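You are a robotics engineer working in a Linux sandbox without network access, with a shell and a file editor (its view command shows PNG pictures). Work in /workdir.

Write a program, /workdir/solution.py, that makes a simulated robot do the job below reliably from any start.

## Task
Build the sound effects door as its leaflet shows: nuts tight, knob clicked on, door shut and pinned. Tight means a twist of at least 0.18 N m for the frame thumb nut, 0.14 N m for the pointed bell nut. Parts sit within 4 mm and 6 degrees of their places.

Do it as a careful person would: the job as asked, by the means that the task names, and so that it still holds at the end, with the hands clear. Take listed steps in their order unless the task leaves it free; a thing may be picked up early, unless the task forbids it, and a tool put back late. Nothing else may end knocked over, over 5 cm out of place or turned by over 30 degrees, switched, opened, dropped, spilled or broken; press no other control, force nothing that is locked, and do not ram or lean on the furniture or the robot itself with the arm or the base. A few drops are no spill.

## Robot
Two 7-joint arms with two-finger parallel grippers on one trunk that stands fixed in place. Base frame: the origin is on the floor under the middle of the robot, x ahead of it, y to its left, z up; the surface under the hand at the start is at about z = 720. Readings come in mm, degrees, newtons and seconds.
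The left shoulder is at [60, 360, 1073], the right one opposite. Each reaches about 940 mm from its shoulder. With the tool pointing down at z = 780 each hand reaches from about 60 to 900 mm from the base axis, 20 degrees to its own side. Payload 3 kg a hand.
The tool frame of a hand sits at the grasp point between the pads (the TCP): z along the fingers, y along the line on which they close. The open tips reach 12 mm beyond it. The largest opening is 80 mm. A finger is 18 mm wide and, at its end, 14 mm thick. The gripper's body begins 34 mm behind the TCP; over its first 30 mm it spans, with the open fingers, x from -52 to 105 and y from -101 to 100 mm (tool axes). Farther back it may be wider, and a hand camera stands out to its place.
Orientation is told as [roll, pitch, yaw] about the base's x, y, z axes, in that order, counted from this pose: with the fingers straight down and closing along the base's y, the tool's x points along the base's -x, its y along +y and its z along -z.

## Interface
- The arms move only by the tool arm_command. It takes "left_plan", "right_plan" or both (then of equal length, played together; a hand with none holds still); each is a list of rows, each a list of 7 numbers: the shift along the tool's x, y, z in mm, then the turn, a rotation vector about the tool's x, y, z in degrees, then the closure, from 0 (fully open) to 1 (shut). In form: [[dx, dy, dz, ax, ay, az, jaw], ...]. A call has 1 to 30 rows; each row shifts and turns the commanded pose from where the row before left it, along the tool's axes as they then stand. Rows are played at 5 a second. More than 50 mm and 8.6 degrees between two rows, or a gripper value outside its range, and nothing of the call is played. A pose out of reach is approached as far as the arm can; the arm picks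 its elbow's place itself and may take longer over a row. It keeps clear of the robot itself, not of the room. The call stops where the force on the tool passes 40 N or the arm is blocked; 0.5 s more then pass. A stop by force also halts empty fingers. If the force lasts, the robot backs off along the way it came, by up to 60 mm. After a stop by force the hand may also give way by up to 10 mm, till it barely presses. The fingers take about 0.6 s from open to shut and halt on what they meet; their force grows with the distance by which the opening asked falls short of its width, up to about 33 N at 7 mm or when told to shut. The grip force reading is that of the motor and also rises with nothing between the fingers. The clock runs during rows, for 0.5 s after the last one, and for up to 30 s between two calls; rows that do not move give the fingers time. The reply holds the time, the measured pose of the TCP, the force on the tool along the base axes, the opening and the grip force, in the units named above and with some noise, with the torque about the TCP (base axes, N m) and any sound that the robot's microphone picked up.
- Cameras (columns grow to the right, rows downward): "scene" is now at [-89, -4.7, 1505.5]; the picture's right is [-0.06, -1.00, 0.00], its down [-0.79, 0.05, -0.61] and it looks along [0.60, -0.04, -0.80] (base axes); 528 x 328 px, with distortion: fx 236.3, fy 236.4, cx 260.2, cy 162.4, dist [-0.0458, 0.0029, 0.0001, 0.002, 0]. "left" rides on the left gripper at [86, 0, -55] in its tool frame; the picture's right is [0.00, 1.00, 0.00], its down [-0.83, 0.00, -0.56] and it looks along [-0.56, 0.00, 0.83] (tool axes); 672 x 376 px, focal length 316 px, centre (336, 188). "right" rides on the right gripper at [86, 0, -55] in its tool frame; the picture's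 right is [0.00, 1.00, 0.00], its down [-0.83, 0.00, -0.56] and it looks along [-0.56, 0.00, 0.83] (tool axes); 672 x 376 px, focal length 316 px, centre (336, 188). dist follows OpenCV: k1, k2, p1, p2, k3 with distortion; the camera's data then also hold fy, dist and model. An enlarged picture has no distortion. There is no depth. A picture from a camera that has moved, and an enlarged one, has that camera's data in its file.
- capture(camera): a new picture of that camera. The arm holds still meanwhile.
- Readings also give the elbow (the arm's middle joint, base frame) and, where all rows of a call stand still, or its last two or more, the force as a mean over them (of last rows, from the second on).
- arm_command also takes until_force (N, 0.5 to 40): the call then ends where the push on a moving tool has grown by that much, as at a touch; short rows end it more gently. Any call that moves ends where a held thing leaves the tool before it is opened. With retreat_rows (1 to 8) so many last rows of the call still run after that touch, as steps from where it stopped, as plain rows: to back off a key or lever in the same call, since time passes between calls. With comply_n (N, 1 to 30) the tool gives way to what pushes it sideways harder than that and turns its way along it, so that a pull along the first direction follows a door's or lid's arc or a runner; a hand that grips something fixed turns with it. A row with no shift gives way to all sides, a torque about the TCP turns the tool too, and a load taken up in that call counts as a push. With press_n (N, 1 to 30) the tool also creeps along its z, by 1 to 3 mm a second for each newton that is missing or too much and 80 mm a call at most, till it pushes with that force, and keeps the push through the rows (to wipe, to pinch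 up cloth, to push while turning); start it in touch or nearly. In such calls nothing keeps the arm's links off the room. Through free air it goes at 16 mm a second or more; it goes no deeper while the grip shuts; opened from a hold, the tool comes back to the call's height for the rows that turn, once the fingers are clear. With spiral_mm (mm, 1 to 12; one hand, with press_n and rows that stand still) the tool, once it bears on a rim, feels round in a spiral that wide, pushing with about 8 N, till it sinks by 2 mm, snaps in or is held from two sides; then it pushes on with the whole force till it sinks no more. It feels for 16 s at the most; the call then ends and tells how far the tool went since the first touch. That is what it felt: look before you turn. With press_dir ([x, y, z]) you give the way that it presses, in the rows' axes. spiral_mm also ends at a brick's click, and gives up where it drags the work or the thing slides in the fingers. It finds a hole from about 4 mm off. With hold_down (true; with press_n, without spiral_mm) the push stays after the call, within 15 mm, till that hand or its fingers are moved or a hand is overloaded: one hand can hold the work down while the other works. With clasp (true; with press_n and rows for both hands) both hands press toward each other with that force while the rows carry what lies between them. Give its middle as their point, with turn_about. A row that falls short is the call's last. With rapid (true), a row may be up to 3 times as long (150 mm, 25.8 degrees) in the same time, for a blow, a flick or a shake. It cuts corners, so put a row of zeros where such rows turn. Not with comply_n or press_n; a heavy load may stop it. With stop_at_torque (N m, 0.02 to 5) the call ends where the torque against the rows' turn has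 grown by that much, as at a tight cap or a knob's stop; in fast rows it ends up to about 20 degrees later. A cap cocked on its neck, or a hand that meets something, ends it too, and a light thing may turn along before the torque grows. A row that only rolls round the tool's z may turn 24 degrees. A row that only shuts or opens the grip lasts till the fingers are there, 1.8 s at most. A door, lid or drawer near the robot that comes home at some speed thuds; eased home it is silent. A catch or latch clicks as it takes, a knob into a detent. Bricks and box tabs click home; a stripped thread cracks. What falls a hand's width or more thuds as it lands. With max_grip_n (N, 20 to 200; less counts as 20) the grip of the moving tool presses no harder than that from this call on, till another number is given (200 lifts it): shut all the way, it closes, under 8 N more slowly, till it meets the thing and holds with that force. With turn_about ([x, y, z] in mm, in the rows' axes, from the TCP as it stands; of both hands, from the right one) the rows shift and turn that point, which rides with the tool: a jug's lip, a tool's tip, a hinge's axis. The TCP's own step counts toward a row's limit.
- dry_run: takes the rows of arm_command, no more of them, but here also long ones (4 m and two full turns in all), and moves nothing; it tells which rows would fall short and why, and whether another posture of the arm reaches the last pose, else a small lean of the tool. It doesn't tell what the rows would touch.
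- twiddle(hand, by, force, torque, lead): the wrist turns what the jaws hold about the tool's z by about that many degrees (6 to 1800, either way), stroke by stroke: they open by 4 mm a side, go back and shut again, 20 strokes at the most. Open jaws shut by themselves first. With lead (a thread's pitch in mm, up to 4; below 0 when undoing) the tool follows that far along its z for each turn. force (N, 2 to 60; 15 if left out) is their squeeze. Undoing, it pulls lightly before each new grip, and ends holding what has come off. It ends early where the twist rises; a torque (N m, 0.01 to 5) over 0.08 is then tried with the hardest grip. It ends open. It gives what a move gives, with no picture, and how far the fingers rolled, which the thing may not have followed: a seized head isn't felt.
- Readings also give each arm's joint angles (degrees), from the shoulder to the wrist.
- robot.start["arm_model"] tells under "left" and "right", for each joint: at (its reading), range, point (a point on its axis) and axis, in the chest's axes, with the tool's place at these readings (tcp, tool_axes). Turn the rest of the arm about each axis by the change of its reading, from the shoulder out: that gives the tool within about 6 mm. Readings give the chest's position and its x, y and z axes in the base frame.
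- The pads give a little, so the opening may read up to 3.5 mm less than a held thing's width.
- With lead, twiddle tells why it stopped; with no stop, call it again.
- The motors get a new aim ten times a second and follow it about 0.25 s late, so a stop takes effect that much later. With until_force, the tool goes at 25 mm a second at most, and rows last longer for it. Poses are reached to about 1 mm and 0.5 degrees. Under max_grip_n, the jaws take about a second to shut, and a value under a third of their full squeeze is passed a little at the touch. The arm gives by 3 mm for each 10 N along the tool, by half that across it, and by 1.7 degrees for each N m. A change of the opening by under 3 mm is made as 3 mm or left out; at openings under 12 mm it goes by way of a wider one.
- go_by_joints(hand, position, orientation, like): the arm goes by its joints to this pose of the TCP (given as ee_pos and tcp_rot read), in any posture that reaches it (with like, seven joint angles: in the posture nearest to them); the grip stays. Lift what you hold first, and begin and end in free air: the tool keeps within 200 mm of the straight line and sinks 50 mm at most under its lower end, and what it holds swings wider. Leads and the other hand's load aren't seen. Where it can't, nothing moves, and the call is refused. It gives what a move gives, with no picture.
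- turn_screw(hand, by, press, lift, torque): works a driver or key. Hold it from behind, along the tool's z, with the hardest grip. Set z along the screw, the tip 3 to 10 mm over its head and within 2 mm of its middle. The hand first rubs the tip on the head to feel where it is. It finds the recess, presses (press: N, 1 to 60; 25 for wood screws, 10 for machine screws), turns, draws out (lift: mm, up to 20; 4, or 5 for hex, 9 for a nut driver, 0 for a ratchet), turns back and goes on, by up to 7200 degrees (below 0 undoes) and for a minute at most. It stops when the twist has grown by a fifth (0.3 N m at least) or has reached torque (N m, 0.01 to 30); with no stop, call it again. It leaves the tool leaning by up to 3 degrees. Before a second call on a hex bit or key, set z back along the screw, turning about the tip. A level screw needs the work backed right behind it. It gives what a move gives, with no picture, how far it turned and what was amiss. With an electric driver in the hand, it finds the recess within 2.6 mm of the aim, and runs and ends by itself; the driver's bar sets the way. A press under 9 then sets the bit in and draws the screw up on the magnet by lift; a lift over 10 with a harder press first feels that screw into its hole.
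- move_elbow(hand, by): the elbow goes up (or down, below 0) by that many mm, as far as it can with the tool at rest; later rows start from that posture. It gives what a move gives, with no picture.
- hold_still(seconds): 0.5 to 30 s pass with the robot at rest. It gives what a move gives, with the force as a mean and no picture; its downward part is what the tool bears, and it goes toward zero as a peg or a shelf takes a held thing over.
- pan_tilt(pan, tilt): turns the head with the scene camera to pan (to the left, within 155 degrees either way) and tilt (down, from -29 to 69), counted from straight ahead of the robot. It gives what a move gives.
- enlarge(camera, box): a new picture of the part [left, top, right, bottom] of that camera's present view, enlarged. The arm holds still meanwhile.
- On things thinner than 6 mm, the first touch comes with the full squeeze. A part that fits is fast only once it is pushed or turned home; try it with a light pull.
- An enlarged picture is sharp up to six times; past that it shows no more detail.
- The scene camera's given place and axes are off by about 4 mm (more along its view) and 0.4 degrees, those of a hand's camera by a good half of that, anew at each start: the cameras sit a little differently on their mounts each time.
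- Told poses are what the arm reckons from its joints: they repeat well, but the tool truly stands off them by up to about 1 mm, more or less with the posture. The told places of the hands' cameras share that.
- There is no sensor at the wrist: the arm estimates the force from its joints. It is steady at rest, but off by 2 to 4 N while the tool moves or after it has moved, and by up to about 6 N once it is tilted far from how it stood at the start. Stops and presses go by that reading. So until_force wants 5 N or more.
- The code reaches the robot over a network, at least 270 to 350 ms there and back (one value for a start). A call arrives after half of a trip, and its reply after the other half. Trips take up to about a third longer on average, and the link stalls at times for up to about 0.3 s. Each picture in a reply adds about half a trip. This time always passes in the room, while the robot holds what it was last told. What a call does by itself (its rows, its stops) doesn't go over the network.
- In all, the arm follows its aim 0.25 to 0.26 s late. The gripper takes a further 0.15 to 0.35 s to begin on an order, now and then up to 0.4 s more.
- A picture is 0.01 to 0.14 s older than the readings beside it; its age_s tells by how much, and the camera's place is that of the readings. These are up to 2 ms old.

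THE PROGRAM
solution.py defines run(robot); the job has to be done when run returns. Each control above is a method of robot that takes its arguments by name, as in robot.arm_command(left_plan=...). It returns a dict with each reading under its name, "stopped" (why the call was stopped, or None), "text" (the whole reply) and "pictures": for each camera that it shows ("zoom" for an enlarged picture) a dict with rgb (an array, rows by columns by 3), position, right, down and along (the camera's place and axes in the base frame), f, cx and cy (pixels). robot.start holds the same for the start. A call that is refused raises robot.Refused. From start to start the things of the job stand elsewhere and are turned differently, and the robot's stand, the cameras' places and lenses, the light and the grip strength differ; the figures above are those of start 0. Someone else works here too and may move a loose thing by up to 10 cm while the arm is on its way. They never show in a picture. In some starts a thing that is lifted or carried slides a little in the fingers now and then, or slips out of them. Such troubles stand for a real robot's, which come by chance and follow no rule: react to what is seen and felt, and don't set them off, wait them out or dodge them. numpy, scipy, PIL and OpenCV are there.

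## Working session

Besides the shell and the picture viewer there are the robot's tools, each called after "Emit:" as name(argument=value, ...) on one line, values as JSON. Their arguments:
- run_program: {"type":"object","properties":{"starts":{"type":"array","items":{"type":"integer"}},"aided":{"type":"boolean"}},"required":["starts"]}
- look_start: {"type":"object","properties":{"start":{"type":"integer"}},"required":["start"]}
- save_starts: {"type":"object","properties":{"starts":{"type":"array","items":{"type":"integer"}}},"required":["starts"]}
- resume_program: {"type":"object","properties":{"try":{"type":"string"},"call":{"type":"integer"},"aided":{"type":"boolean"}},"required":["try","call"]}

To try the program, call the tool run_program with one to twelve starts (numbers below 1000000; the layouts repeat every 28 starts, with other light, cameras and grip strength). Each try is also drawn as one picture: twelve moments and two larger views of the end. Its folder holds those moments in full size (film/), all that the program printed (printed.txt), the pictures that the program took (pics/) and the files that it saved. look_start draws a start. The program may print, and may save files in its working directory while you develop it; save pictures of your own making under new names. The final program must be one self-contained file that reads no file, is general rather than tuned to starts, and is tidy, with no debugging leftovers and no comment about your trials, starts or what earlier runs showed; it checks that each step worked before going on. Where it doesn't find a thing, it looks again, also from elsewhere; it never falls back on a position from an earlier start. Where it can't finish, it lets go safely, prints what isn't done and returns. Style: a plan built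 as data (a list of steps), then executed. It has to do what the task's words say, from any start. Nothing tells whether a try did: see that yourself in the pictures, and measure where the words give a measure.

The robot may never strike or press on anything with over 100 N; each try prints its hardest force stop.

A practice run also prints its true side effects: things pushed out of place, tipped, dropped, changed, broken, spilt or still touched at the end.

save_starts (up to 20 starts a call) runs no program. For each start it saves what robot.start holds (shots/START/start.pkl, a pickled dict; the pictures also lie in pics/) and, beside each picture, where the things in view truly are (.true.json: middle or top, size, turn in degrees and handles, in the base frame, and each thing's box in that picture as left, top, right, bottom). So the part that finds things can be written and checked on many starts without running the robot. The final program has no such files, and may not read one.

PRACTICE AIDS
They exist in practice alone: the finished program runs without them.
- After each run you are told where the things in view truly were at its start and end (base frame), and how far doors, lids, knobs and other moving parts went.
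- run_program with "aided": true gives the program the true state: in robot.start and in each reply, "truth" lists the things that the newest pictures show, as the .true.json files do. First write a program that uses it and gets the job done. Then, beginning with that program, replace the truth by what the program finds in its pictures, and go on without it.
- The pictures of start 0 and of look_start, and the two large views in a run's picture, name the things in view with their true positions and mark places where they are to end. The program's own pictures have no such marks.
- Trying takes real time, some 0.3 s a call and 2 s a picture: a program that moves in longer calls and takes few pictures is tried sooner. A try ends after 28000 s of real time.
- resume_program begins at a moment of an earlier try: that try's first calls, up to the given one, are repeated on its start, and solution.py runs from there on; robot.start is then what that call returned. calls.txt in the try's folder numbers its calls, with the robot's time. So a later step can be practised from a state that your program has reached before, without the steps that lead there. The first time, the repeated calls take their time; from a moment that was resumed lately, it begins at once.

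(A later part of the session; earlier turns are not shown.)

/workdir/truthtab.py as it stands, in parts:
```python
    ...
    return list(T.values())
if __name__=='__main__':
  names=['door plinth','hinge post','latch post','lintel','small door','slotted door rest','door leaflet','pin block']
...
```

View /workdir/v/sc6.png

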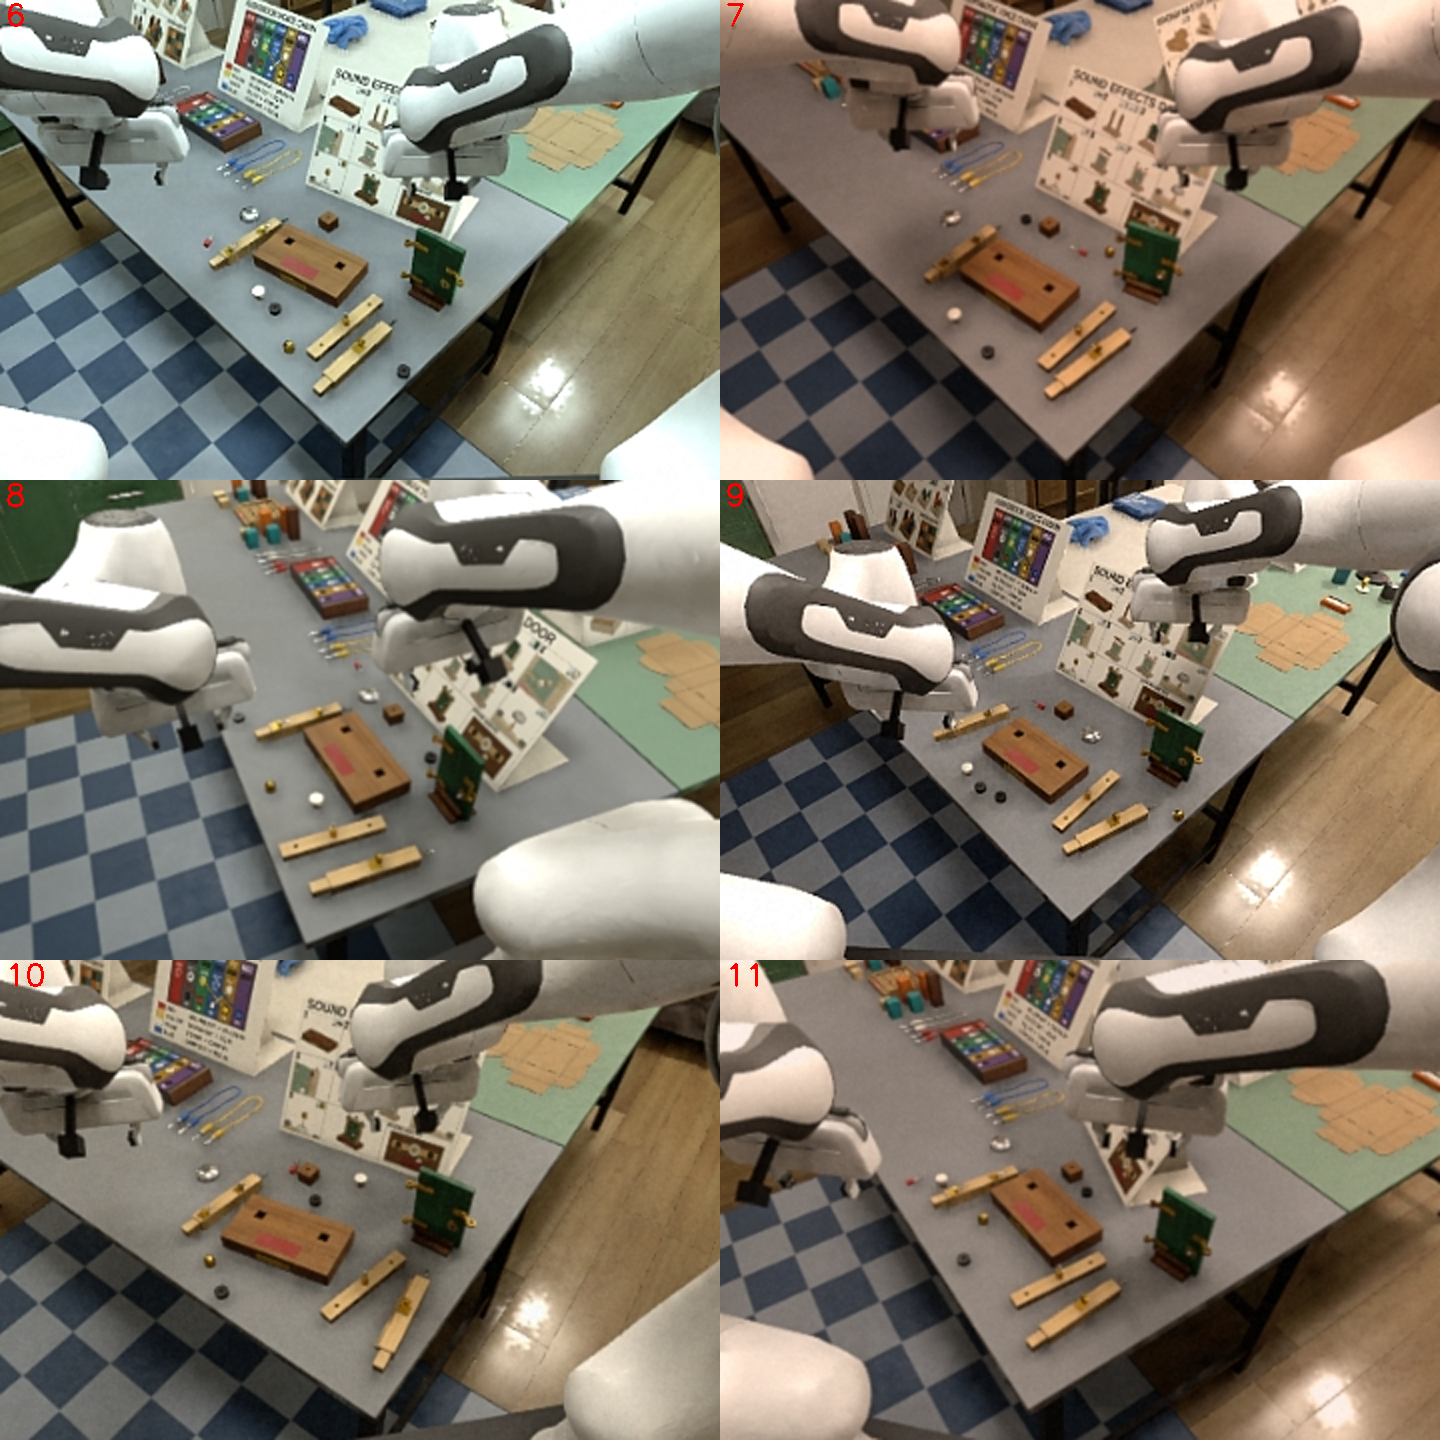

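```bash
cd /workdir; mkdir -p dev; cat > dev/lib0.py <<'E'
import numpy as np, cv2, pickle, time
from scipy.spatial.transform import Rotation as Rot
R0=np.diag([-1.,1,-1])
def rpy2R(rpy): return Rot.from_euler('xyz',rpy,degrees=True).as_matrix()@R0
def R2rpy(R): return Rot.from_matrix(R@R0.T).as_euler('xyz',degrees=True)
class Bot:
    def __init__(s,robot):
        s.r=robot; s.last=robot.start; s.jaw={'left':0.,'right':0.}
    def up(s,rep):
        if 'left_ee_pos' in rep: s.last=rep
        return rep
    def pose(s,h): return np.array(s.last[h+'_ee_pos'],float), rpy2R(s.last[h+'_tcp_rot'])
    def rows(s,h,p,R,step=45,astep=8,p0=None,Rs=None):
        if p0 is None: p0,Rs=s.pose(h)
        rv=Rot.from_matrix(Rs.T@R).as_rotvec()
        n=int(max(1,np.ceil(np.linalg.norm(p-p0)/step),np.ceil(np.degrees(np.linalg.norm(rv))/astep)))
        out=[];Rc=Rs
        for i in range(n):
            out.append([*(Rc.T@(p-p0)/n),*np.degrees(rv/n),s.jaw[h]])
            Rc=Rc@Rot.from_rotvec(rv/n).as_matrix()
        return [[float(x) for x in r] for r in out]
    def move(s,h,p,R=None,step=45,astep=8,**kw):
        if R is None: R=s.pose(h)[1]
        rows=s.rows(h,np.array(p,float),R,step,astep)
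        for i in range(0,len(rows),30):
            rep=s.up(s.r.arm_command(**{h+'_plan':rows[i:i+30]},**kw))
            if rep['stopped']: print('stopped',rep['stopped']);break
        return rep
E
cat > dev/e1.py <<'E'
def run(robot):
    b=Bot(robot)
    print([x for x in dir(robot) if not x.startswith('_')])
    print(robot.start.get('truth'))
    r=b.move('left',[400,500,1100],rpy2R([0,0,0]))
    print(r['text'], r.keys(), r['pictures'].keys())
    r=b.move('right',[400,-500,1100],rpy2R([0,0,0]))
    r=robot.pan_tilt(pan=-15,tilt=35)
    print(r['text'], r['pictures'].keys())
    r=robot.capture(camera='scene')
    print(r['text'], r.keys())
    p=r['pictures']['scene']
    def proj(P):
        d=np.array(P)-p['position']; z=d@p['along']
        return p['cx']+p['f']*(d@p['right'])/z, p['cy']+p['f']*(d@p['down'])/z
    u,v=proj([800,-260,850])
    r=robot.enlarge(camera='scene',box=[u-70,v-55,u+70,v+55])
    print(r['text'], {k:(x if k!='rgb' else x.shape) for k,x in r['pictures']['zoom'].items()})
    for du in(-30,30):
      for dv in (-25,20):
        r=robot.enlarge(camera='scene',box=[u+du-44,v+dv-27,u+du+44,v+dv+27])
        print({k:(x if k!='rgb' else x.shape) for k,x in r['pictures']['zoom'].items()})
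E
cat dev/lib0.py dev/e1.py > solution.py
```

```text
(no output)
```

Emit:
run_program(starts=[0], aided=true)

```text
start 0: the program ran to its end; ended at 11 s after 9 calls; force stops 0; side effects: none; picture: runs/003_start0/film.png
truly, at the start (base frame, mm): door plinth middle [622.0, -24.0, 740.0], turned -140.0 degrees; hinge post middle [702.0, 124.0, 741.0], turned -131.0 degrees; latch post middle [361.0, -147.0, 745.0], turned -125.0 degrees; small door middle [510.0, -279.0, 806.0], turned -141.0 degrees; lintel middle [456.0, -131.0, 746.0], turned -43.0 degrees; bell dome middle [859.0, 123.0, 729.0], turned -77.0 degrees; locking pin middle [634.0, -214.0, 727.0], turned -21.0 degrees; china door knob middle [715.0, -123.0, 733.0], turned -101.0 degrees; frame thumb nut middle [606.0, 259.0, 727.0], turned -39.0 degrees; frame thumb nut middle [396.0, -3.0, 727.0], turned 85.0 degrees; pointed bell nut middle [586.0, 116.0, 731.0], turned -70.0 degrees; slotted door rest middle [518.0, -286.0, 732.0], turned -141.0 degrees; door leaflet middle [820.0, -279.0, 853.0], turned -129.0 degrees; pin block middle [753.0, -60.0, 735.0], turned -135.0 degrees; yellow jumper plug middle [927.0, 148.0, 727.0], turned -135.0 degrees; yellow jumper plug middle [952.0, 174.0, 727.0], turned -135.0 degrees
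truly, at the end (base frame, mm): door plinth middle [622.0, -24.0, 740.0], turned -140.0 degrees; hinge post middle [702.0, 124.0, 741.0], turned -131.0 degrees; latch post middle [361.0, -147.0, 745.0], turned -125.0 degrees; small door middle [510.0, -279.0, 806.0], turned -141.0 degrees; lintel middle [456.0, -131.0, 746.0], turned -43.0 degrees; bell dome middle [859.0, 123.0, 729.0], turned -77.0 degrees; locking pin middle [634.0, -214.0, 727.0], turned -21.0 degrees; china door knob middle [715.0, -123.0, 733.0], turned -101.0 degrees; frame thumb nut middle [606.0, 259.0, 727.0], turned -39.0 degrees; frame thumb nut middle [396.0, -3.0, 727.0], turned 85.0 degrees; pointed bell nut middle [586.0, 116.0, 731.0], turned -70.0 degrees; slotted door rest middle [518.0, -286.0, 732.0], turned -141.0 degrees
ft_ft_force', 'left_ft_torque', 'left_grip_width', 'left_grip_force', 'left_joint angles', 'left_elbow', 'right_ee_pos', 'right_tcp_rot', 'right_ft_force', 'right_ft_torque', 'right_grip_width', 'right_grip_force', 'right_joint angles', 'right_elbow', "left joints allow a turn about the tool's z of", 'chest position', 'chest axes', 'head pan, tilt', 'truth', 'pictures']) dict_keys([])
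clock: 7.6
left_ee_pos: [401.0, 499.8, 1099.8]
left_tcp_rot: [-0.1, 0.1, 0.0]
left_ft_force: [0.6, 0.4, -1.7]
left_ft_torque: [-0.21, 0.05, 0.16]
left_grip_width: 80.0
left_grip_force: 0.0
left_joint angles: [-8.7, -34.1, -12.0, 146.4, -7.2, 67.4, -15.9]
left_elbow: [-52.0, 360.0, 1379.9]
right_ee_pos: [400.4, -499.8, 1099.7]
right_tcp_rot: [0.0, 0.0, 0.0]
right_ft_force: [-0.4, -0.3, -1.2]
right_ft_torque: [0.2, -0.24, -0.1]
right_grip_width: 80.0
right_grip_force: 0.1
right_joint angles: [-8.0, -34.3, -12.6, 146.5, -7.7, 67.3, -15.6]
right_elbow: [-53.1, -361.9, 1379.0]
chest position: [-0.2, 0.1, 1073.0]
chest axes: [[1.0, 0.0, 0.0], [0.0, 1.0, 0.0], [0.0, 0.0, 1.0]]
head pan, tilt: [-15.0, 35.1] dict_keys([])
taken dict_keys(['stopped', 'text', 'taken', 'truth', 'pictures'])
2.96 times; it has an f, cx and cy of its own {'position': array([ -78. ,  -23.1, 1531. ]), 'right': array([-0.2589, -0.9659,  0.    ]), 'down': array([-0.5554,  0.1489, -0.8182]), 'along': array([ 0.7903, -0.2118, -0.575 ]), 'f': 700.2, 'cx': 263.5, 'cy': 142.8, 'age_s': 0.082, 'rgb': (328, 528, 3)}
{'position': array([ -78. ,  -23.1, 1531. ]), 'right': array([-0.2589, -0.9659,  0.    ]), 'down': array([-0.5554,  0.1489, -0.8182]), 'along': array([ 0.7903, -0.2118, -0.575 ]), 'f': 1407.2, 'cx': 442.6, 'cy': 271.5, 'age_s': 0.1, 'rgb': (328, 528, 3)}
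{'position': array([ -78. ,  -23.1, 1531. ]), 'right': array([-0.2589, -0.9659,  0.    ]), 'down': array([-0.5554,  0.1489, -0.8182]), 'along': array([ 0.7903, -0.2118, -0.575 ]), 'f': 1407.2, 'cx': 442.6, 'cy': 1.6, 'age_s': 0.094, 'rgb': (328, 528, 3)}
{'position': array([ -78. ,  -23.1, 1531. ]), 'right': array([-0.2589, -0.9659,  0.    ]), 'down': array([-0.5554,  0.1489, -0.8182]), 'along': array([ 0.7903, -0.2118, -0.575 ]), 'f': 1412.9, 'cx': 81.8, 'cy': 271.9, 'age_s': 0.088, 'rgb': (328, 528, 3)}
{'position': array([ -78. ,  -23.1, 1531. ]), 'right': array([-0.2589, -0.9659,  0.    ]), 'down': array([-0.5554,  0.1489, -0.8182]), 'along': array([ 0.7903, -0.2118, -0.575 ]), 'f': 1411.4, 'cx': 82.3, 'cy': 1.4, 'age_s': 0.106, 'rgb': (328, 528, 3)}
```

```bash
cd /workdir; ls -R runs/003_start0; cat runs/003_start0/calls.txt; head -c 3500 runs/003_start0/printed.txt | tail -c 1200; echo ....; grep -n "allow" runs/003_start0/printed.txt | cut -c1-300; head -1 runs/003_start0/printed.txt; python3 -c "
import cv2,glob,numpy as np
f=sorted(glob.glob('runs/003_start0/pics/*zoom*.png'))
print(f)
I=[cv2.imread(x) for x in f]
cv2.imwrite('v/a.png',cv2.resize(I[0],None,fx=2.5,fy=2.5,interpolation=cv2.INTER_CUBIC))
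"
```

```text
runs/003_start0:
calls.txt
film
film.png
pics
printed.txt
solution.py

runs/003_start0/film:
00_0s.png
01_0s.png
02_6s.png
03_6s.png
04_6s.png
05_6s.png
06_8s.png
07_8s.png
08_8s.png
09_8s.png
10_11s.png
11_11s.png

runs/003_start0/pics:
000_left.json
000_left.png
000_right.json
000_right.png
000_scene.json
000_scene.png
005_scene.json
005_scene.png
006_zoom.json
006_zoom.png
007_zoom.json
007_zoom.png
008_zoom.json
008_zoom.png
009_zoom.json
009_zoom.png
010_zoom.json
010_zoom.png
1 3.1 s arm_command
2 6.1 s arm_command
3 7.6 s pan_tilt
4 8.0 s capture
5 8.5 s enlarge
6 9.0 s enlarge
7 9.6 s enlarge
8 10.1 s enlarge
9 10.6 s enlarge
90, 'foot_top_z': [720.0, 733.0]}]
clock: 3.1
left_ee_pos: [400.9, 499.7, 1100.0]
left_tcp_rot: [-0.1, 0.1, 0.0]
left_ft_force: [1.1, 1.6, 0.8]
left_ft_torque: [-0.2, -0.03, 0.11]
left_grip_width: 80.0
left_grip_force: 0.1
left_joint angles: [-8.7, -34.1, -12.0, 146.3, -7.2, 67.5, -15.9]
left_elbow: [-52.0, 360.0, 1379.9]
right_ee_pos: [574.8, -292.4, 1025.2]
right_tcp_rot: [0.0, 0.0, 0.0]
right_ft_force: [-0.9, 0.2, -1.1]
right_ft_torque: [-0.02, -0.17, -0.14]
right_grip_width: 80.0
right_grip_force: 0.1
right_joint angles: [4.7, -1.9, 2.7, 127.9, 0.1, 53.9, 7.4]
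right_elbow: [131.9, -350.1, 1392.0]
left joints allow a turn about the tool's z of: [240.0, -200.0]
chest position: [-0.3, 0.1, 1073.0]
chest axes: [[1.0, 0.0, 0.0001], [0.0, 1.0, 0.0], [-0.0001, 0.0, 1.0]]
head pan, tilt: [-3.5, 52.7] dict_keys(['stopped', 'text', 'clock', 'left_ee_pos', 'left_tcp_rot', 'left_ft_force', 'left_ft_torque', 'left_grip_width', 'left_grip_force', 'left_joint angles', 'left_elbow', 'right_ee_pos', 'right_tcp_rot', 'right_ft_force', 'right_ft_torque', 'right_grip_width', 'right_grip_force', 'right_joint angles', 'right_elbow', "left joints allow a turn about the tool's z of", 'chest position',....
20:left joints allow a turn about the tool's z of: [240.0, -200.0]
23:head pan, tilt: [-3.5, 52.7] dict_keys(['stopped', 'text', 'clock', 'left_ee_pos', 'left_tcp_rot', 'left_ft_force', 'left_ft_torque', 'left_grip_width', 'left_grip_force', 'left_joint angles', 'left_elbow', 'right_ee_pos', 'right_tcp_rot', 'right_ft_force', 'right_ft_torque', 'right_grip_width', 
['Refused', 'start']
['runs/003_start0/pics/006_zoom.png', 'runs/003_start0/pics/007_zoom.png', 'runs/003_start0/pics/008_zoom.png', 'runs/003_start0/pics/009_zoom.png', 'runs/003_start0/pics/010_zoom.png']
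```

View /workdir/v/a.png

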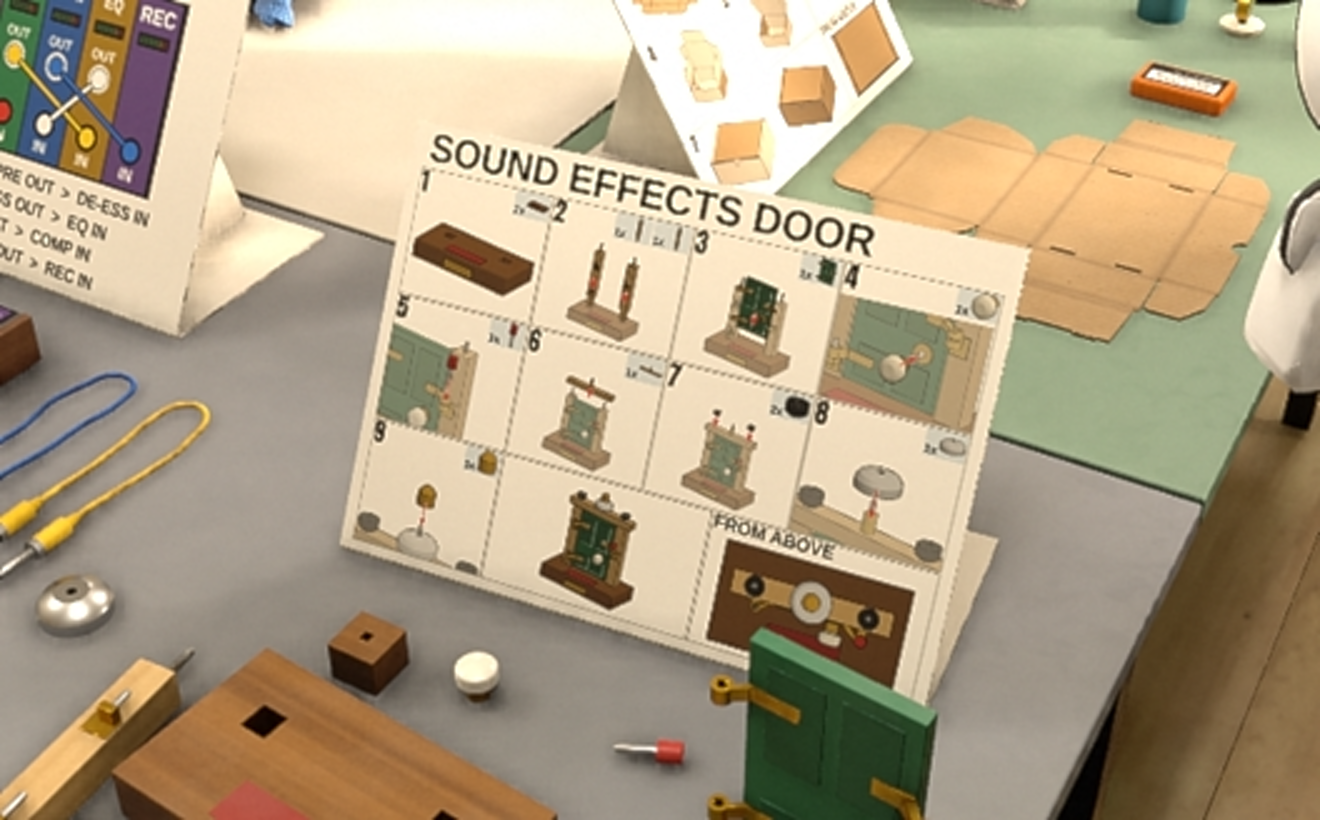

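```bash
cd /workdir; cat >> dev/lib0.py <<'E'
CAMP=np.array([86.,0,-55]); CA=np.radians(34.0)
CAMR=np.array([[0,1,0],[-np.cos(CA),0,-np.sin(CA)],[-np.sin(CA),0,np.cos(CA)]]).T
def unit(v): v=np.array(v,float); return v/np.linalg.norm(v)
def view_pose(target,az,el,dist):
    """camera looks along azimuth az, el degrees below the horizontal"""
    a,e=np.radians(az),np.radians(el)
    al=np.array([np.cos(a)*np.cos(e),np.sin(a)*np.cos(e),-np.sin(e)])
    rt=np.array([-np.sin(a),np.cos(a),0])
    Rc=np.array([rt,np.cross(al,rt),al]).T
    R=Rc@CAMR.T
    return np.array(target)-dist*al-R@CAMP,R
def proj(p,P):
    d=np.array(P,float)-p['position']; z=d@p['along']
    return p['cx']+p['f']*(d@p['right'])/z, p['cy']+p['f']*(d@p['down'])/z
def zoom(robot,cam,pic,P,k):
    u,v=proj(pic,P); H,W=pic['rgb'].shape[:2]
    w,h=W/k/2,H/k/2
    u=np.clip(u,w,W-w); v=np.clip(v,h,H-h)
    return robot.enlarge(camera=cam,box=[float(u-w),float(v-h),float(u+w),float(v+h)])['pictures']['zoom']
def truth(rep,name): return [t for t in rep['truth'] if t['name']==name]
E
cat > dev/e2.py <<'E'
def run(robot):
    b=Bot(robot)
    r=b.move('right',[400,-500,1100],rpy2R([0,0,0]))
    n=np.array([-0.777,0.629,0]); ex=np.array([-0.629,-0.777,0])
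    c=np.array([820,-279,853.])+n*40
    p,R=view_pose(c,-39,25,400)
    print(p,R2rpy(R))
    r=b.move('left',p,R)
    print(r['text'])
    pic=robot.capture(camera='left')['pictures']['left']
    up=np.array([0,0,1.])*np.cos(.4)-n*np.sin(.4)
    for j in (70,-10,-90):
        for i in (-150,-50,50,150):
            zoom(robot,'left',pic,c+ex*i+up*j,5)
E
cat dev/lib0.py dev/e2.py > solution.py
```

```text
(no output)
```

Emit:
run_program(starts=[0], aided=true)

```text
start 0: the program ran to its end; ended at 13 s after 15 calls; force stops 0; side effects: none; picture: runs/004_start0/film.png
truly, at the start (base frame, mm): door plinth middle [622.0, -24.0, 740.0], turned -140.0 degrees; hinge post middle [702.0, 124.0, 741.0], turned -131.0 degrees; latch post middle [361.0, -147.0, 745.0], turned -125.0 degrees; small door middle [510.0, -279.0, 806.0], turned -141.0 degrees; lintel middle [456.0, -131.0, 746.0], turned -43.0 degrees; bell dome middle [859.0, 123.0, 729.0], turned -77.0 degrees; locking pin middle [634.0, -214.0, 727.0], turned -21.0 degrees; china door knob middle [715.0, -123.0, 733.0], turned -101.0 degrees; frame thumb nut middle [606.0, 259.0, 727.0], turned -39.0 degrees; frame thumb nut middle [396.0, -3.0, 727.0], turned 85.0 degrees; pointed bell nut middle [586.0, 116.0, 731.0], turned -70.0 degrees; slotted door rest middle [518.0, -286.0, 732.0], turned -141.0 degrees; door leaflet middle [820.0, -279.0, 853.0], turned -129.0 degrees; pin block middle [753.0, -60.0, 735.0], turned -135.0 degrees; yellow jumper plug middle [927.0, 148.0, 727.0], turned -135.0 degrees; yellow jumper plug middle [952.0, 174.0, 727.0], turned -135.0 degrees
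truly, at the end (base frame, mm): door plinth middle [622.0, -24.0, 740.0], turned -140.0 degrees; hinge post middle [702.0, 124.0, 741.0], turned -131.0 degrees; latch post middle [361.0, -147.0, 745.0], turned -125.0 degrees; small door middle [510.0, -279.0, 806.0], turned -141.0 degrees; lintel middle [456.0, -131.0, 746.0], turned -43.0 degrees; bell dome middle [859.0, 123.0, 729.0], turned -77.0 degrees; locking pin middle [634.0, -214.0, 727.0], turned -21.0 degrees; china door knob middle [715.0, -123.0, 733.0], turned -101.0 degrees; frame thumb nut middle [606.0, 259.0, 727.0], turned -39.0 degrees; frame thumb nut middle [396.0, -3.0, 727.0], turned 85.0 degrees; pointed bell nut middle [586.0, 116.0, 731.0], turned -70.0 degrees; pin block middle [753.0, -60.0, 735.0], turned -135.0 degrees; slotted door rest middle [518.0, -286.0, 732.0], turned -141.0 degrees; door leaflet middle [820.0, -279.0, 853.0], turned -129.0 degrees
[ 586.4893053  -89.9148556 1019.1963776] [  0. -31. -39.]
clock: 6.1
left_ee_pos: [586.5, -88.4, 1019.4]
left_tcp_rot: [-0.2, -30.9, -39.0]
left_ft_force: [-0.2, -1.6, -0.2]
left_ft_torque: [0.05, -0.09, 0.17]
left_grip_width: 80.0
left_grip_force: 0.1
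left_joint angles: [24.1, 17.8, 16.2, 115.3, -14.6, 17.1, 12.0]
left_elbow: [207.1, 269.0, 1349.9]
right_ee_pos: [401.0, -500.1, 1100.5]
right_tcp_rot: [0.0, 0.0, 0.0]
right_ft_force: [0.7, -0.3, -1.1]
right_ft_torque: [0.06, 0.04, -0.2]
right_grip_width: 80.0
right_grip_force: 0.1
right_joint angles: [-8.1, -34.3, -12.6, 146.4, -7.6, 67.4, -15.6]
right_elbow: [-52.9, -362.0, 1378.9]
left joints allow a turn about the tool's z of: [250.0, -160.0]
chest position: [-0.2, -0.0, 1073.0]
chest axes: [[1.0, 0.0, 0.0], [0.0, 1.0, 0.0001], [0.0, -0.0001, 1.0]]
head pan, tilt: [-3.5, 52.7]
```

```bash
cd /workdir; cat > mont.py <<'E'
import sys,cv2,glob,numpy as np
def mont(files,out,cols=2,flip=False,scale=1,label=True):
    I=[]
    for f in files:
        im=cv2.imread(f)
        if flip: im=im[::-1,::-1].copy()
        if scale!=1: im=cv2.resize(im,None,fx=scale,fy=scale,interpolation=cv2.INTER_CUBIC if scale>1 else cv2.INTER_AREA)
        if label: cv2.putText(im,f.split('/')[-1][:-4],(3,14),0,.5,(0,0,255),1)
        I.append(im)
    H=max(i.shape[0] for i in I);W=max(i.shape[1] for i in I)
    I=[cv2.copyMakeBorder(i,0,H-i.shape[0],0,W-i.shape[1],0) for i in I]
    while len(I)%cols: I.append(I[0]*0)
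    cv2.imwrite(out,np.vstack([np.hstack(I[i:i+cols]) for i in range(0,len(I),cols)]))
if __name__=='__main__':
    import argparse
    a=argparse.ArgumentParser();a.add_argument('files',nargs='+');a.add_argument('-o',default='v/a.png');a.add_argument('-c',type=int,default=2);a.add_argument('-f',action='store_true');a.add_argument('-s',type=float,default=1)
    a=a.parse_args(); mont(a.files,a.o,a.c,a.f,a.s)
E
F=(runs/004_start0/pics/*zoom.png); python3 mont.py -f ${F[@]:0:6} -o v/a.png;python3 mont.py -f ${F[@]:6:6} -o v/b.png
```

```text
(no output)
```

View /workdir/v/a.png

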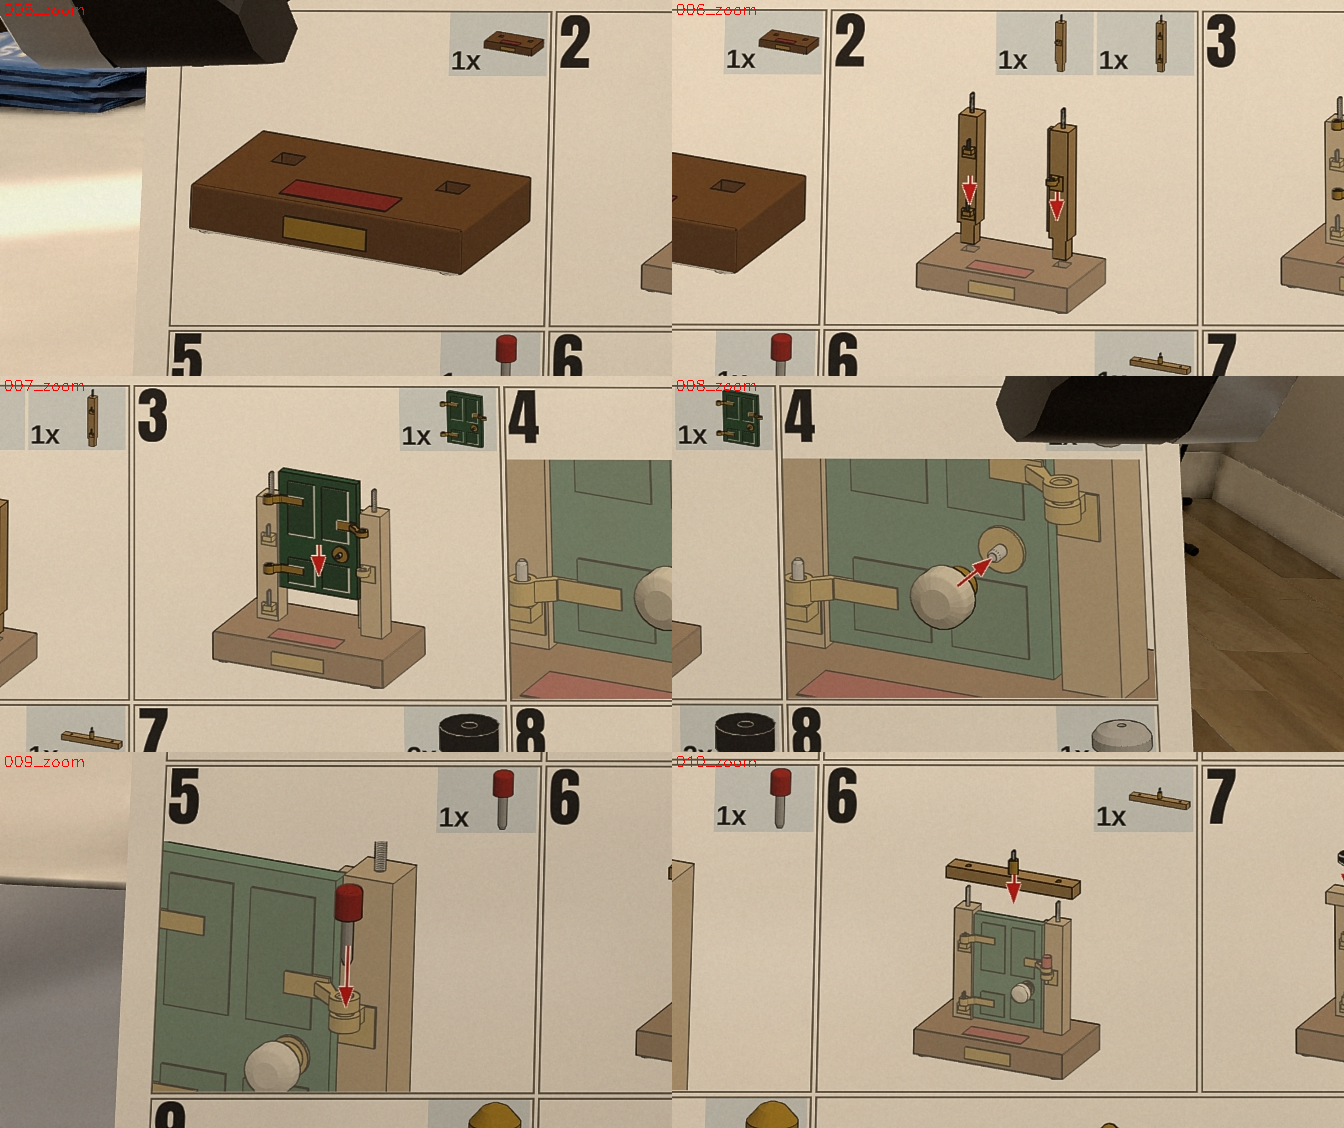

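View /workdir/v/b.png

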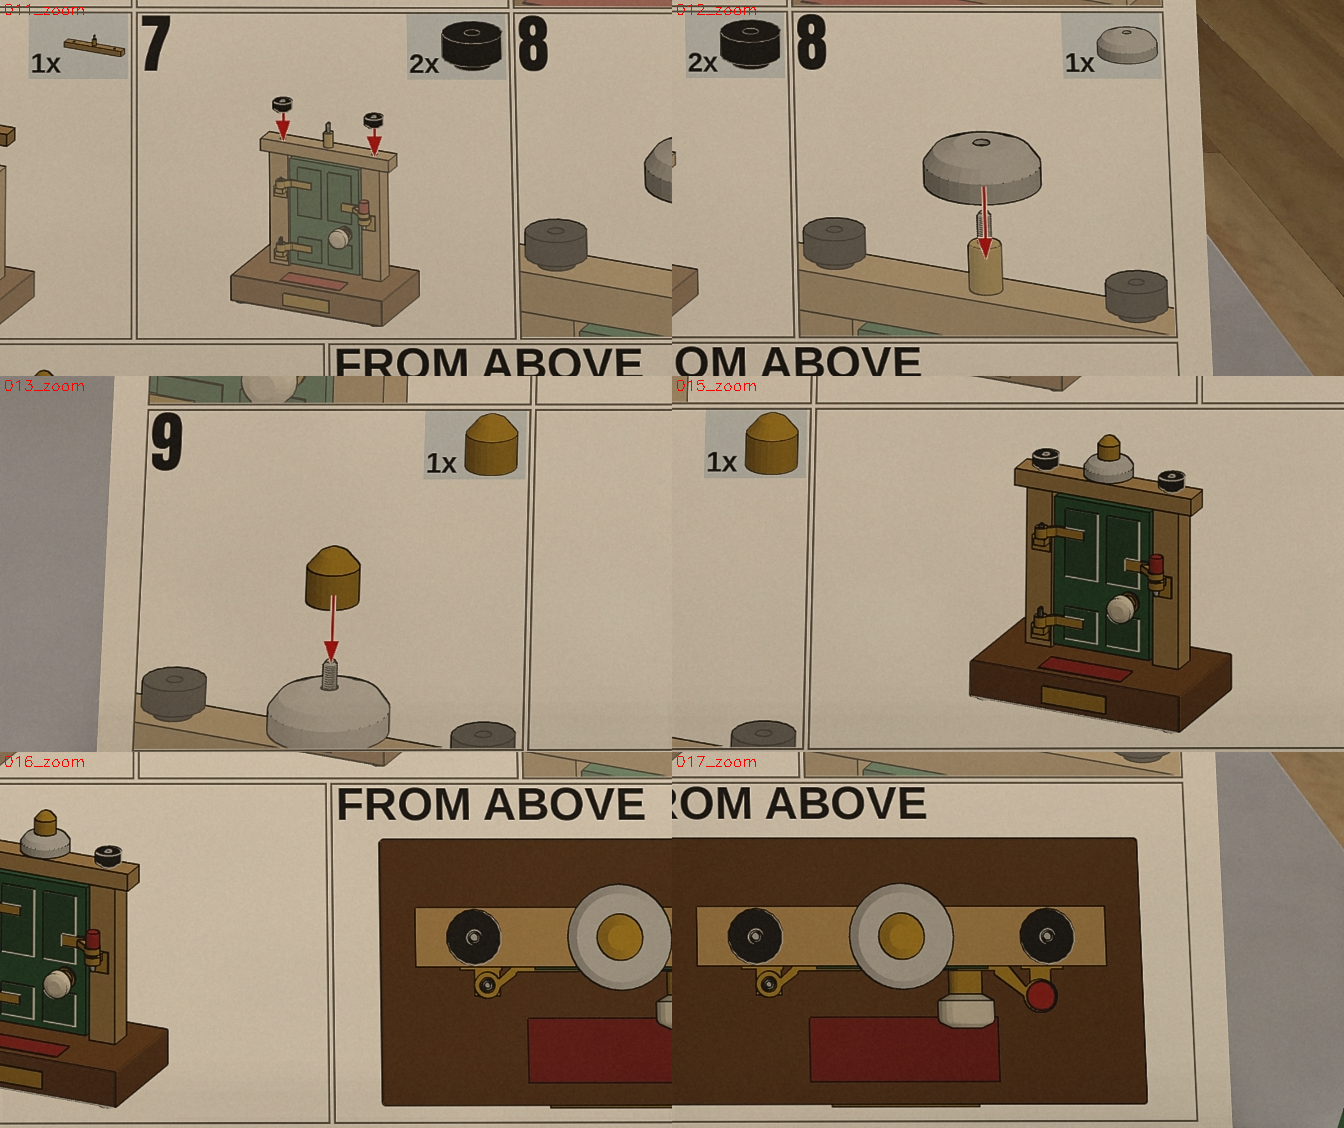

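```bash
cd /workdir; python3 -c "
import pickle, numpy as np, cv2
ims=[]
for s in range(12,28):
        d=pickle.load(open(f'shots/{s}/start.pkl','rb'))
        im=d['pictures']['scene']['rgb'][:,:,::-1].copy()
        im=cv2.resize(im[85:235,160:360],None,fx=2,fy=2,interpolation=cv2.INTER_CUBIC)
        cv2.putText(im,str(s),(5,25),0,1,(0,0,255),2)
        ims.append(im)
cv2.imwrite(f'v/a.png',np.vstack([np.hstack(ims[i:i+4]) for i in (0,4,8,12)]))
for s in range(28):
    d=pickle.load(open(f'shots/{s}/start.pkl','rb'))
    p=d['pictures']['scene']
    print(s,d['left_ee_pos'],d['left_tcp_rot'],d['right_ee_pos'],d['right_tcp_rot'],d['chest position'],d['head pan, tilt'],p['f'],p['rgb'].shape,d['pictures']['left']['f'])
"
```

```text
0 [598.4, 248.9, 973.7] [0.0, 0.1, 0.1] [574.9, -292.3, 1025.1] [0.0, 0.0, 0.0] [-0.2, 0.1, 1073.0] [-3.5, 52.7] 236.3 (328, 528, 3) 315.5
1 [394.2, 440.7, 998.8] [0.0, 0.0, 0.0] [485.7, -1.4, 992.5] [0.1, 0.0, -0.2] [-0.2, -0.0, 1072.9] [12.7, 50.1] 227.1 (328, 528, 3) 315.5
2 [528.4, 409.8, 1052.1] [0.0, 0.0, 0.0] [482.8, -45.7, 979.0] [0.0, 0.0, 0.0] [-0.1, 0.0, 1073.0] [5.9, 48.6] 224.3 (328, 528, 3) 315.5
3 [425.8, 304.5, 983.8] [0.0, 0.0, 0.0] [529.1, -120.4, 1034.7] [0.0, -0.1, -0.1] [0.1, 0.0, 1073.0] [6.0, 50.6] 243.9 (328, 528, 3) 315.5
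4 [483.7, 405.8, 1050.9] [0.0, 0.0, 0.0] [482.4, -53.8, 985.4] [0.0, 0.0, 0.0] [0.1, 0.0, 1073.1] [13.9, 49.4] 272.2 (328, 528, 3) 315.5
5 [550.1, 373.0, 1067.8] [0.0, 0.0, 0.1] [606.6, -185.5, 1068.4] [0.0, 0.0, 0.0] [-0.0, 0.0, 1072.9] [7.8, 52.6] 262.4 (328, 528, 3) 315.5
6 [519.7, 334.0, 1067.9] [-0.1, 0.1, 0.1] [572.3, -158.8, 998.6] [0.0, 0.0, 0.1] [-0.1, 0.0, 1072.8] [-1.0, 51.4] 234.5 (328, 528, 3) 315.5
7 [649.3, 245.5, 1048.1] [0.0, 0.0, 0.1] [575.8, -234.5, 1025.8] [0.0, 0.0, 0.0] [0.1, 0.2, 1072.8] [-0.3, 50.4] 248.5 (328, 528, 3) 315.5
8 [484.0, -37.6, 1022.1] [0.0, 0.0, 0.0] [391.6, -375.5, 1080.0] [0.0, -0.1, 0.0] [-0.0, 0.0, 1073.0] [-23.3, 48.1] 261.9 (328, 528, 3) 315.5
9 [454.7, 268.7, 999.0] [0.0, 0.1, -0.1] [648.9, -178.7, 1047.8] [0.0, 0.0, 0.0] [0.1, 0.1, 1072.9] [2.1, 50.7] 224.1 (328, 528, 3) 315.5
10 [558.9, 248.1, 1028.0] [0.0, -0.1, -0.1] [543.6, -204.4, 1015.2] [0.0, 0.0, 0.0] [0.1, -0.0, 1073.0] [-9.8, 52.6] 256.7 (328, 528, 3) 315.5
11 [345.8, 444.2, 1046.7] [-0.2, 0.1, 0.0] [483.9, 34.8, 1068.4] [0.0, 0.0, 0.0] [-0.1, -0.1, 1073.0] [11.1, 50.9] 258.6 (328, 528, 3) 315.5
12 [512.5, 234.8, 1049.1] [0.0, -0.1, 0.1] [500.7, -204.5, 1036.1] [0.0, 0.0, 0.0] [-0.0, 0.0, 1073.0] [2.6, 49.5] 259.5 (328, 528, 3) 315.5
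13 [549.6, 285.2, 988.5] [0.0, 0.0, 0.0] [506.1, -167.4, 1038.3] [0.0, -0.1, 0.0] [0.0, -0.1, 1073.0] [5.9, 51.6] 252.8 (328, 528, 3) 315.5
14 [426.4, 315.3, 1045.4] [0.0, 0.0, 0.1] [633.0, -223.5, 1052.3] [0.0, 0.0, 0.0] [0.1, 0.1, 1073.1] [9.8, 51.0] 235.7 (328, 528, 3) 315.5
15 [476.8, 225.4, 1065.5] [0.1, -0.2, 0.1] [621.3, -183.4, 990.7] [0.1, 0.0, -0.1] [-0.0, 0.1, 1073.0] [-0.2, 49.4] 289.6 (328, 528, 3) 315.5
16 [409.1, 371.7, 1042.5] [0.0, 0.0, 0.0] [668.1, -21.3, 1046.8] [0.1, -0.1, 0.0] [-0.1, 0.1, 1073.1] [5.4, 50.9] 230.8 (328, 528, 3) 315.5
17 [534.8, 317.6, 1040.5] [-0.3, -0.1, 0.1] [530.0, -145.1, 1058.4] [0.0, 0.0, 0.0] [-0.1, 0.0, 1073.0] [-0.6, 51.7] 290.5 (328, 528, 3) 315.5
18 [446.9, 372.9, 1010.8] [0.0, 0.0, 0.1] [479.2, -76.8, 1029.9] [0.0, 0.0, 0.0] [-0.0, 0.1, 1073.1] [5.7, 50.3] 237.8 (328, 528, 3) 315.5
19 [483.6, 267.2, 979.9] [0.0, 0.0, 0.0] [539.5, -201.8, 1034.2] [0.0, 0.0, 0.1] [0.0, -0.0, 1072.9] [-1.6, 50.9] 261.1 (328, 528, 3) 315.5
20 [519.4, 183.4, 986.4] [0.0, 0.0, 0.0] [567.8, -335.9, 996.1] [0.0, 0.0, 0.0] [-0.2, 0.1, 1073.2] [-7.6, 50.7] 267.6 (328, 528, 3) 315.5
21 [436.2, 480.7, 1034.5] [0.0, 0.0, 0.1] [484.9, -6.8, 1028.6] [0.0, 0.0, 0.0] [0.0, -0.1, 1073.0] [11.5, 51.1] 284.7 (328, 528, 3) 315.5
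22 [628.2, 251.4, 1015.0] [0.0, 0.0, 0.1] [510.8, -215.7, 1074.3] [0.0, 0.0, 0.0] [0.0, 0.1, 1073.1] [3.0, 50.7] 261.8 (328, 528, 3) 315.5
23 [479.3, 248.6, 1057.3] [0.0, -0.1, 0.0] [607.3, -272.8, 1055.1] [0.0, 0.0, 0.0] [0.0, 0.0, 1072.8] [4.9, 52.9] 237.7 (328, 528, 3) 315.5
24 [445.9, 502.7, 972.3] [0.0, 0.0, 0.0] [482.5, -45.1, 997.1] [0.1, 0.0, 0.0] [0.0, 0.1, 1073.1] [5.6, 51.3] 283.3 (328, 528, 3) 315.5
25 [492.0, 271.7, 1012.0] [0.0, 0.0, 0.0] [606.0, -127.8, 985.7] [0.0, -0.1, 0.0] [-0.0, 0.0, 1073.1] [7.7, 52.0] 270.9 (328, 528, 3) 315.5
26 [518.6, 204.8, 974.4] [0.0, 0.0, 0.0] [488.5, -337.8, 1025.8] [0.0, 0.0, 0.0] [-0.1, -0.1, 1072.9] [-4.6, 50.9] 237.6 (328, 528, 3) 315.5
27 [488.0, 291.2, 1018.9] [0.0, 0.0, 0.0] [554.3, -114.7, 976.5] [0.0, 0.0, 0.0] [-0.0, -0.0, 1072.9] [0.7, 49.2] 266.1 (328, 528, 3) 315.5
```

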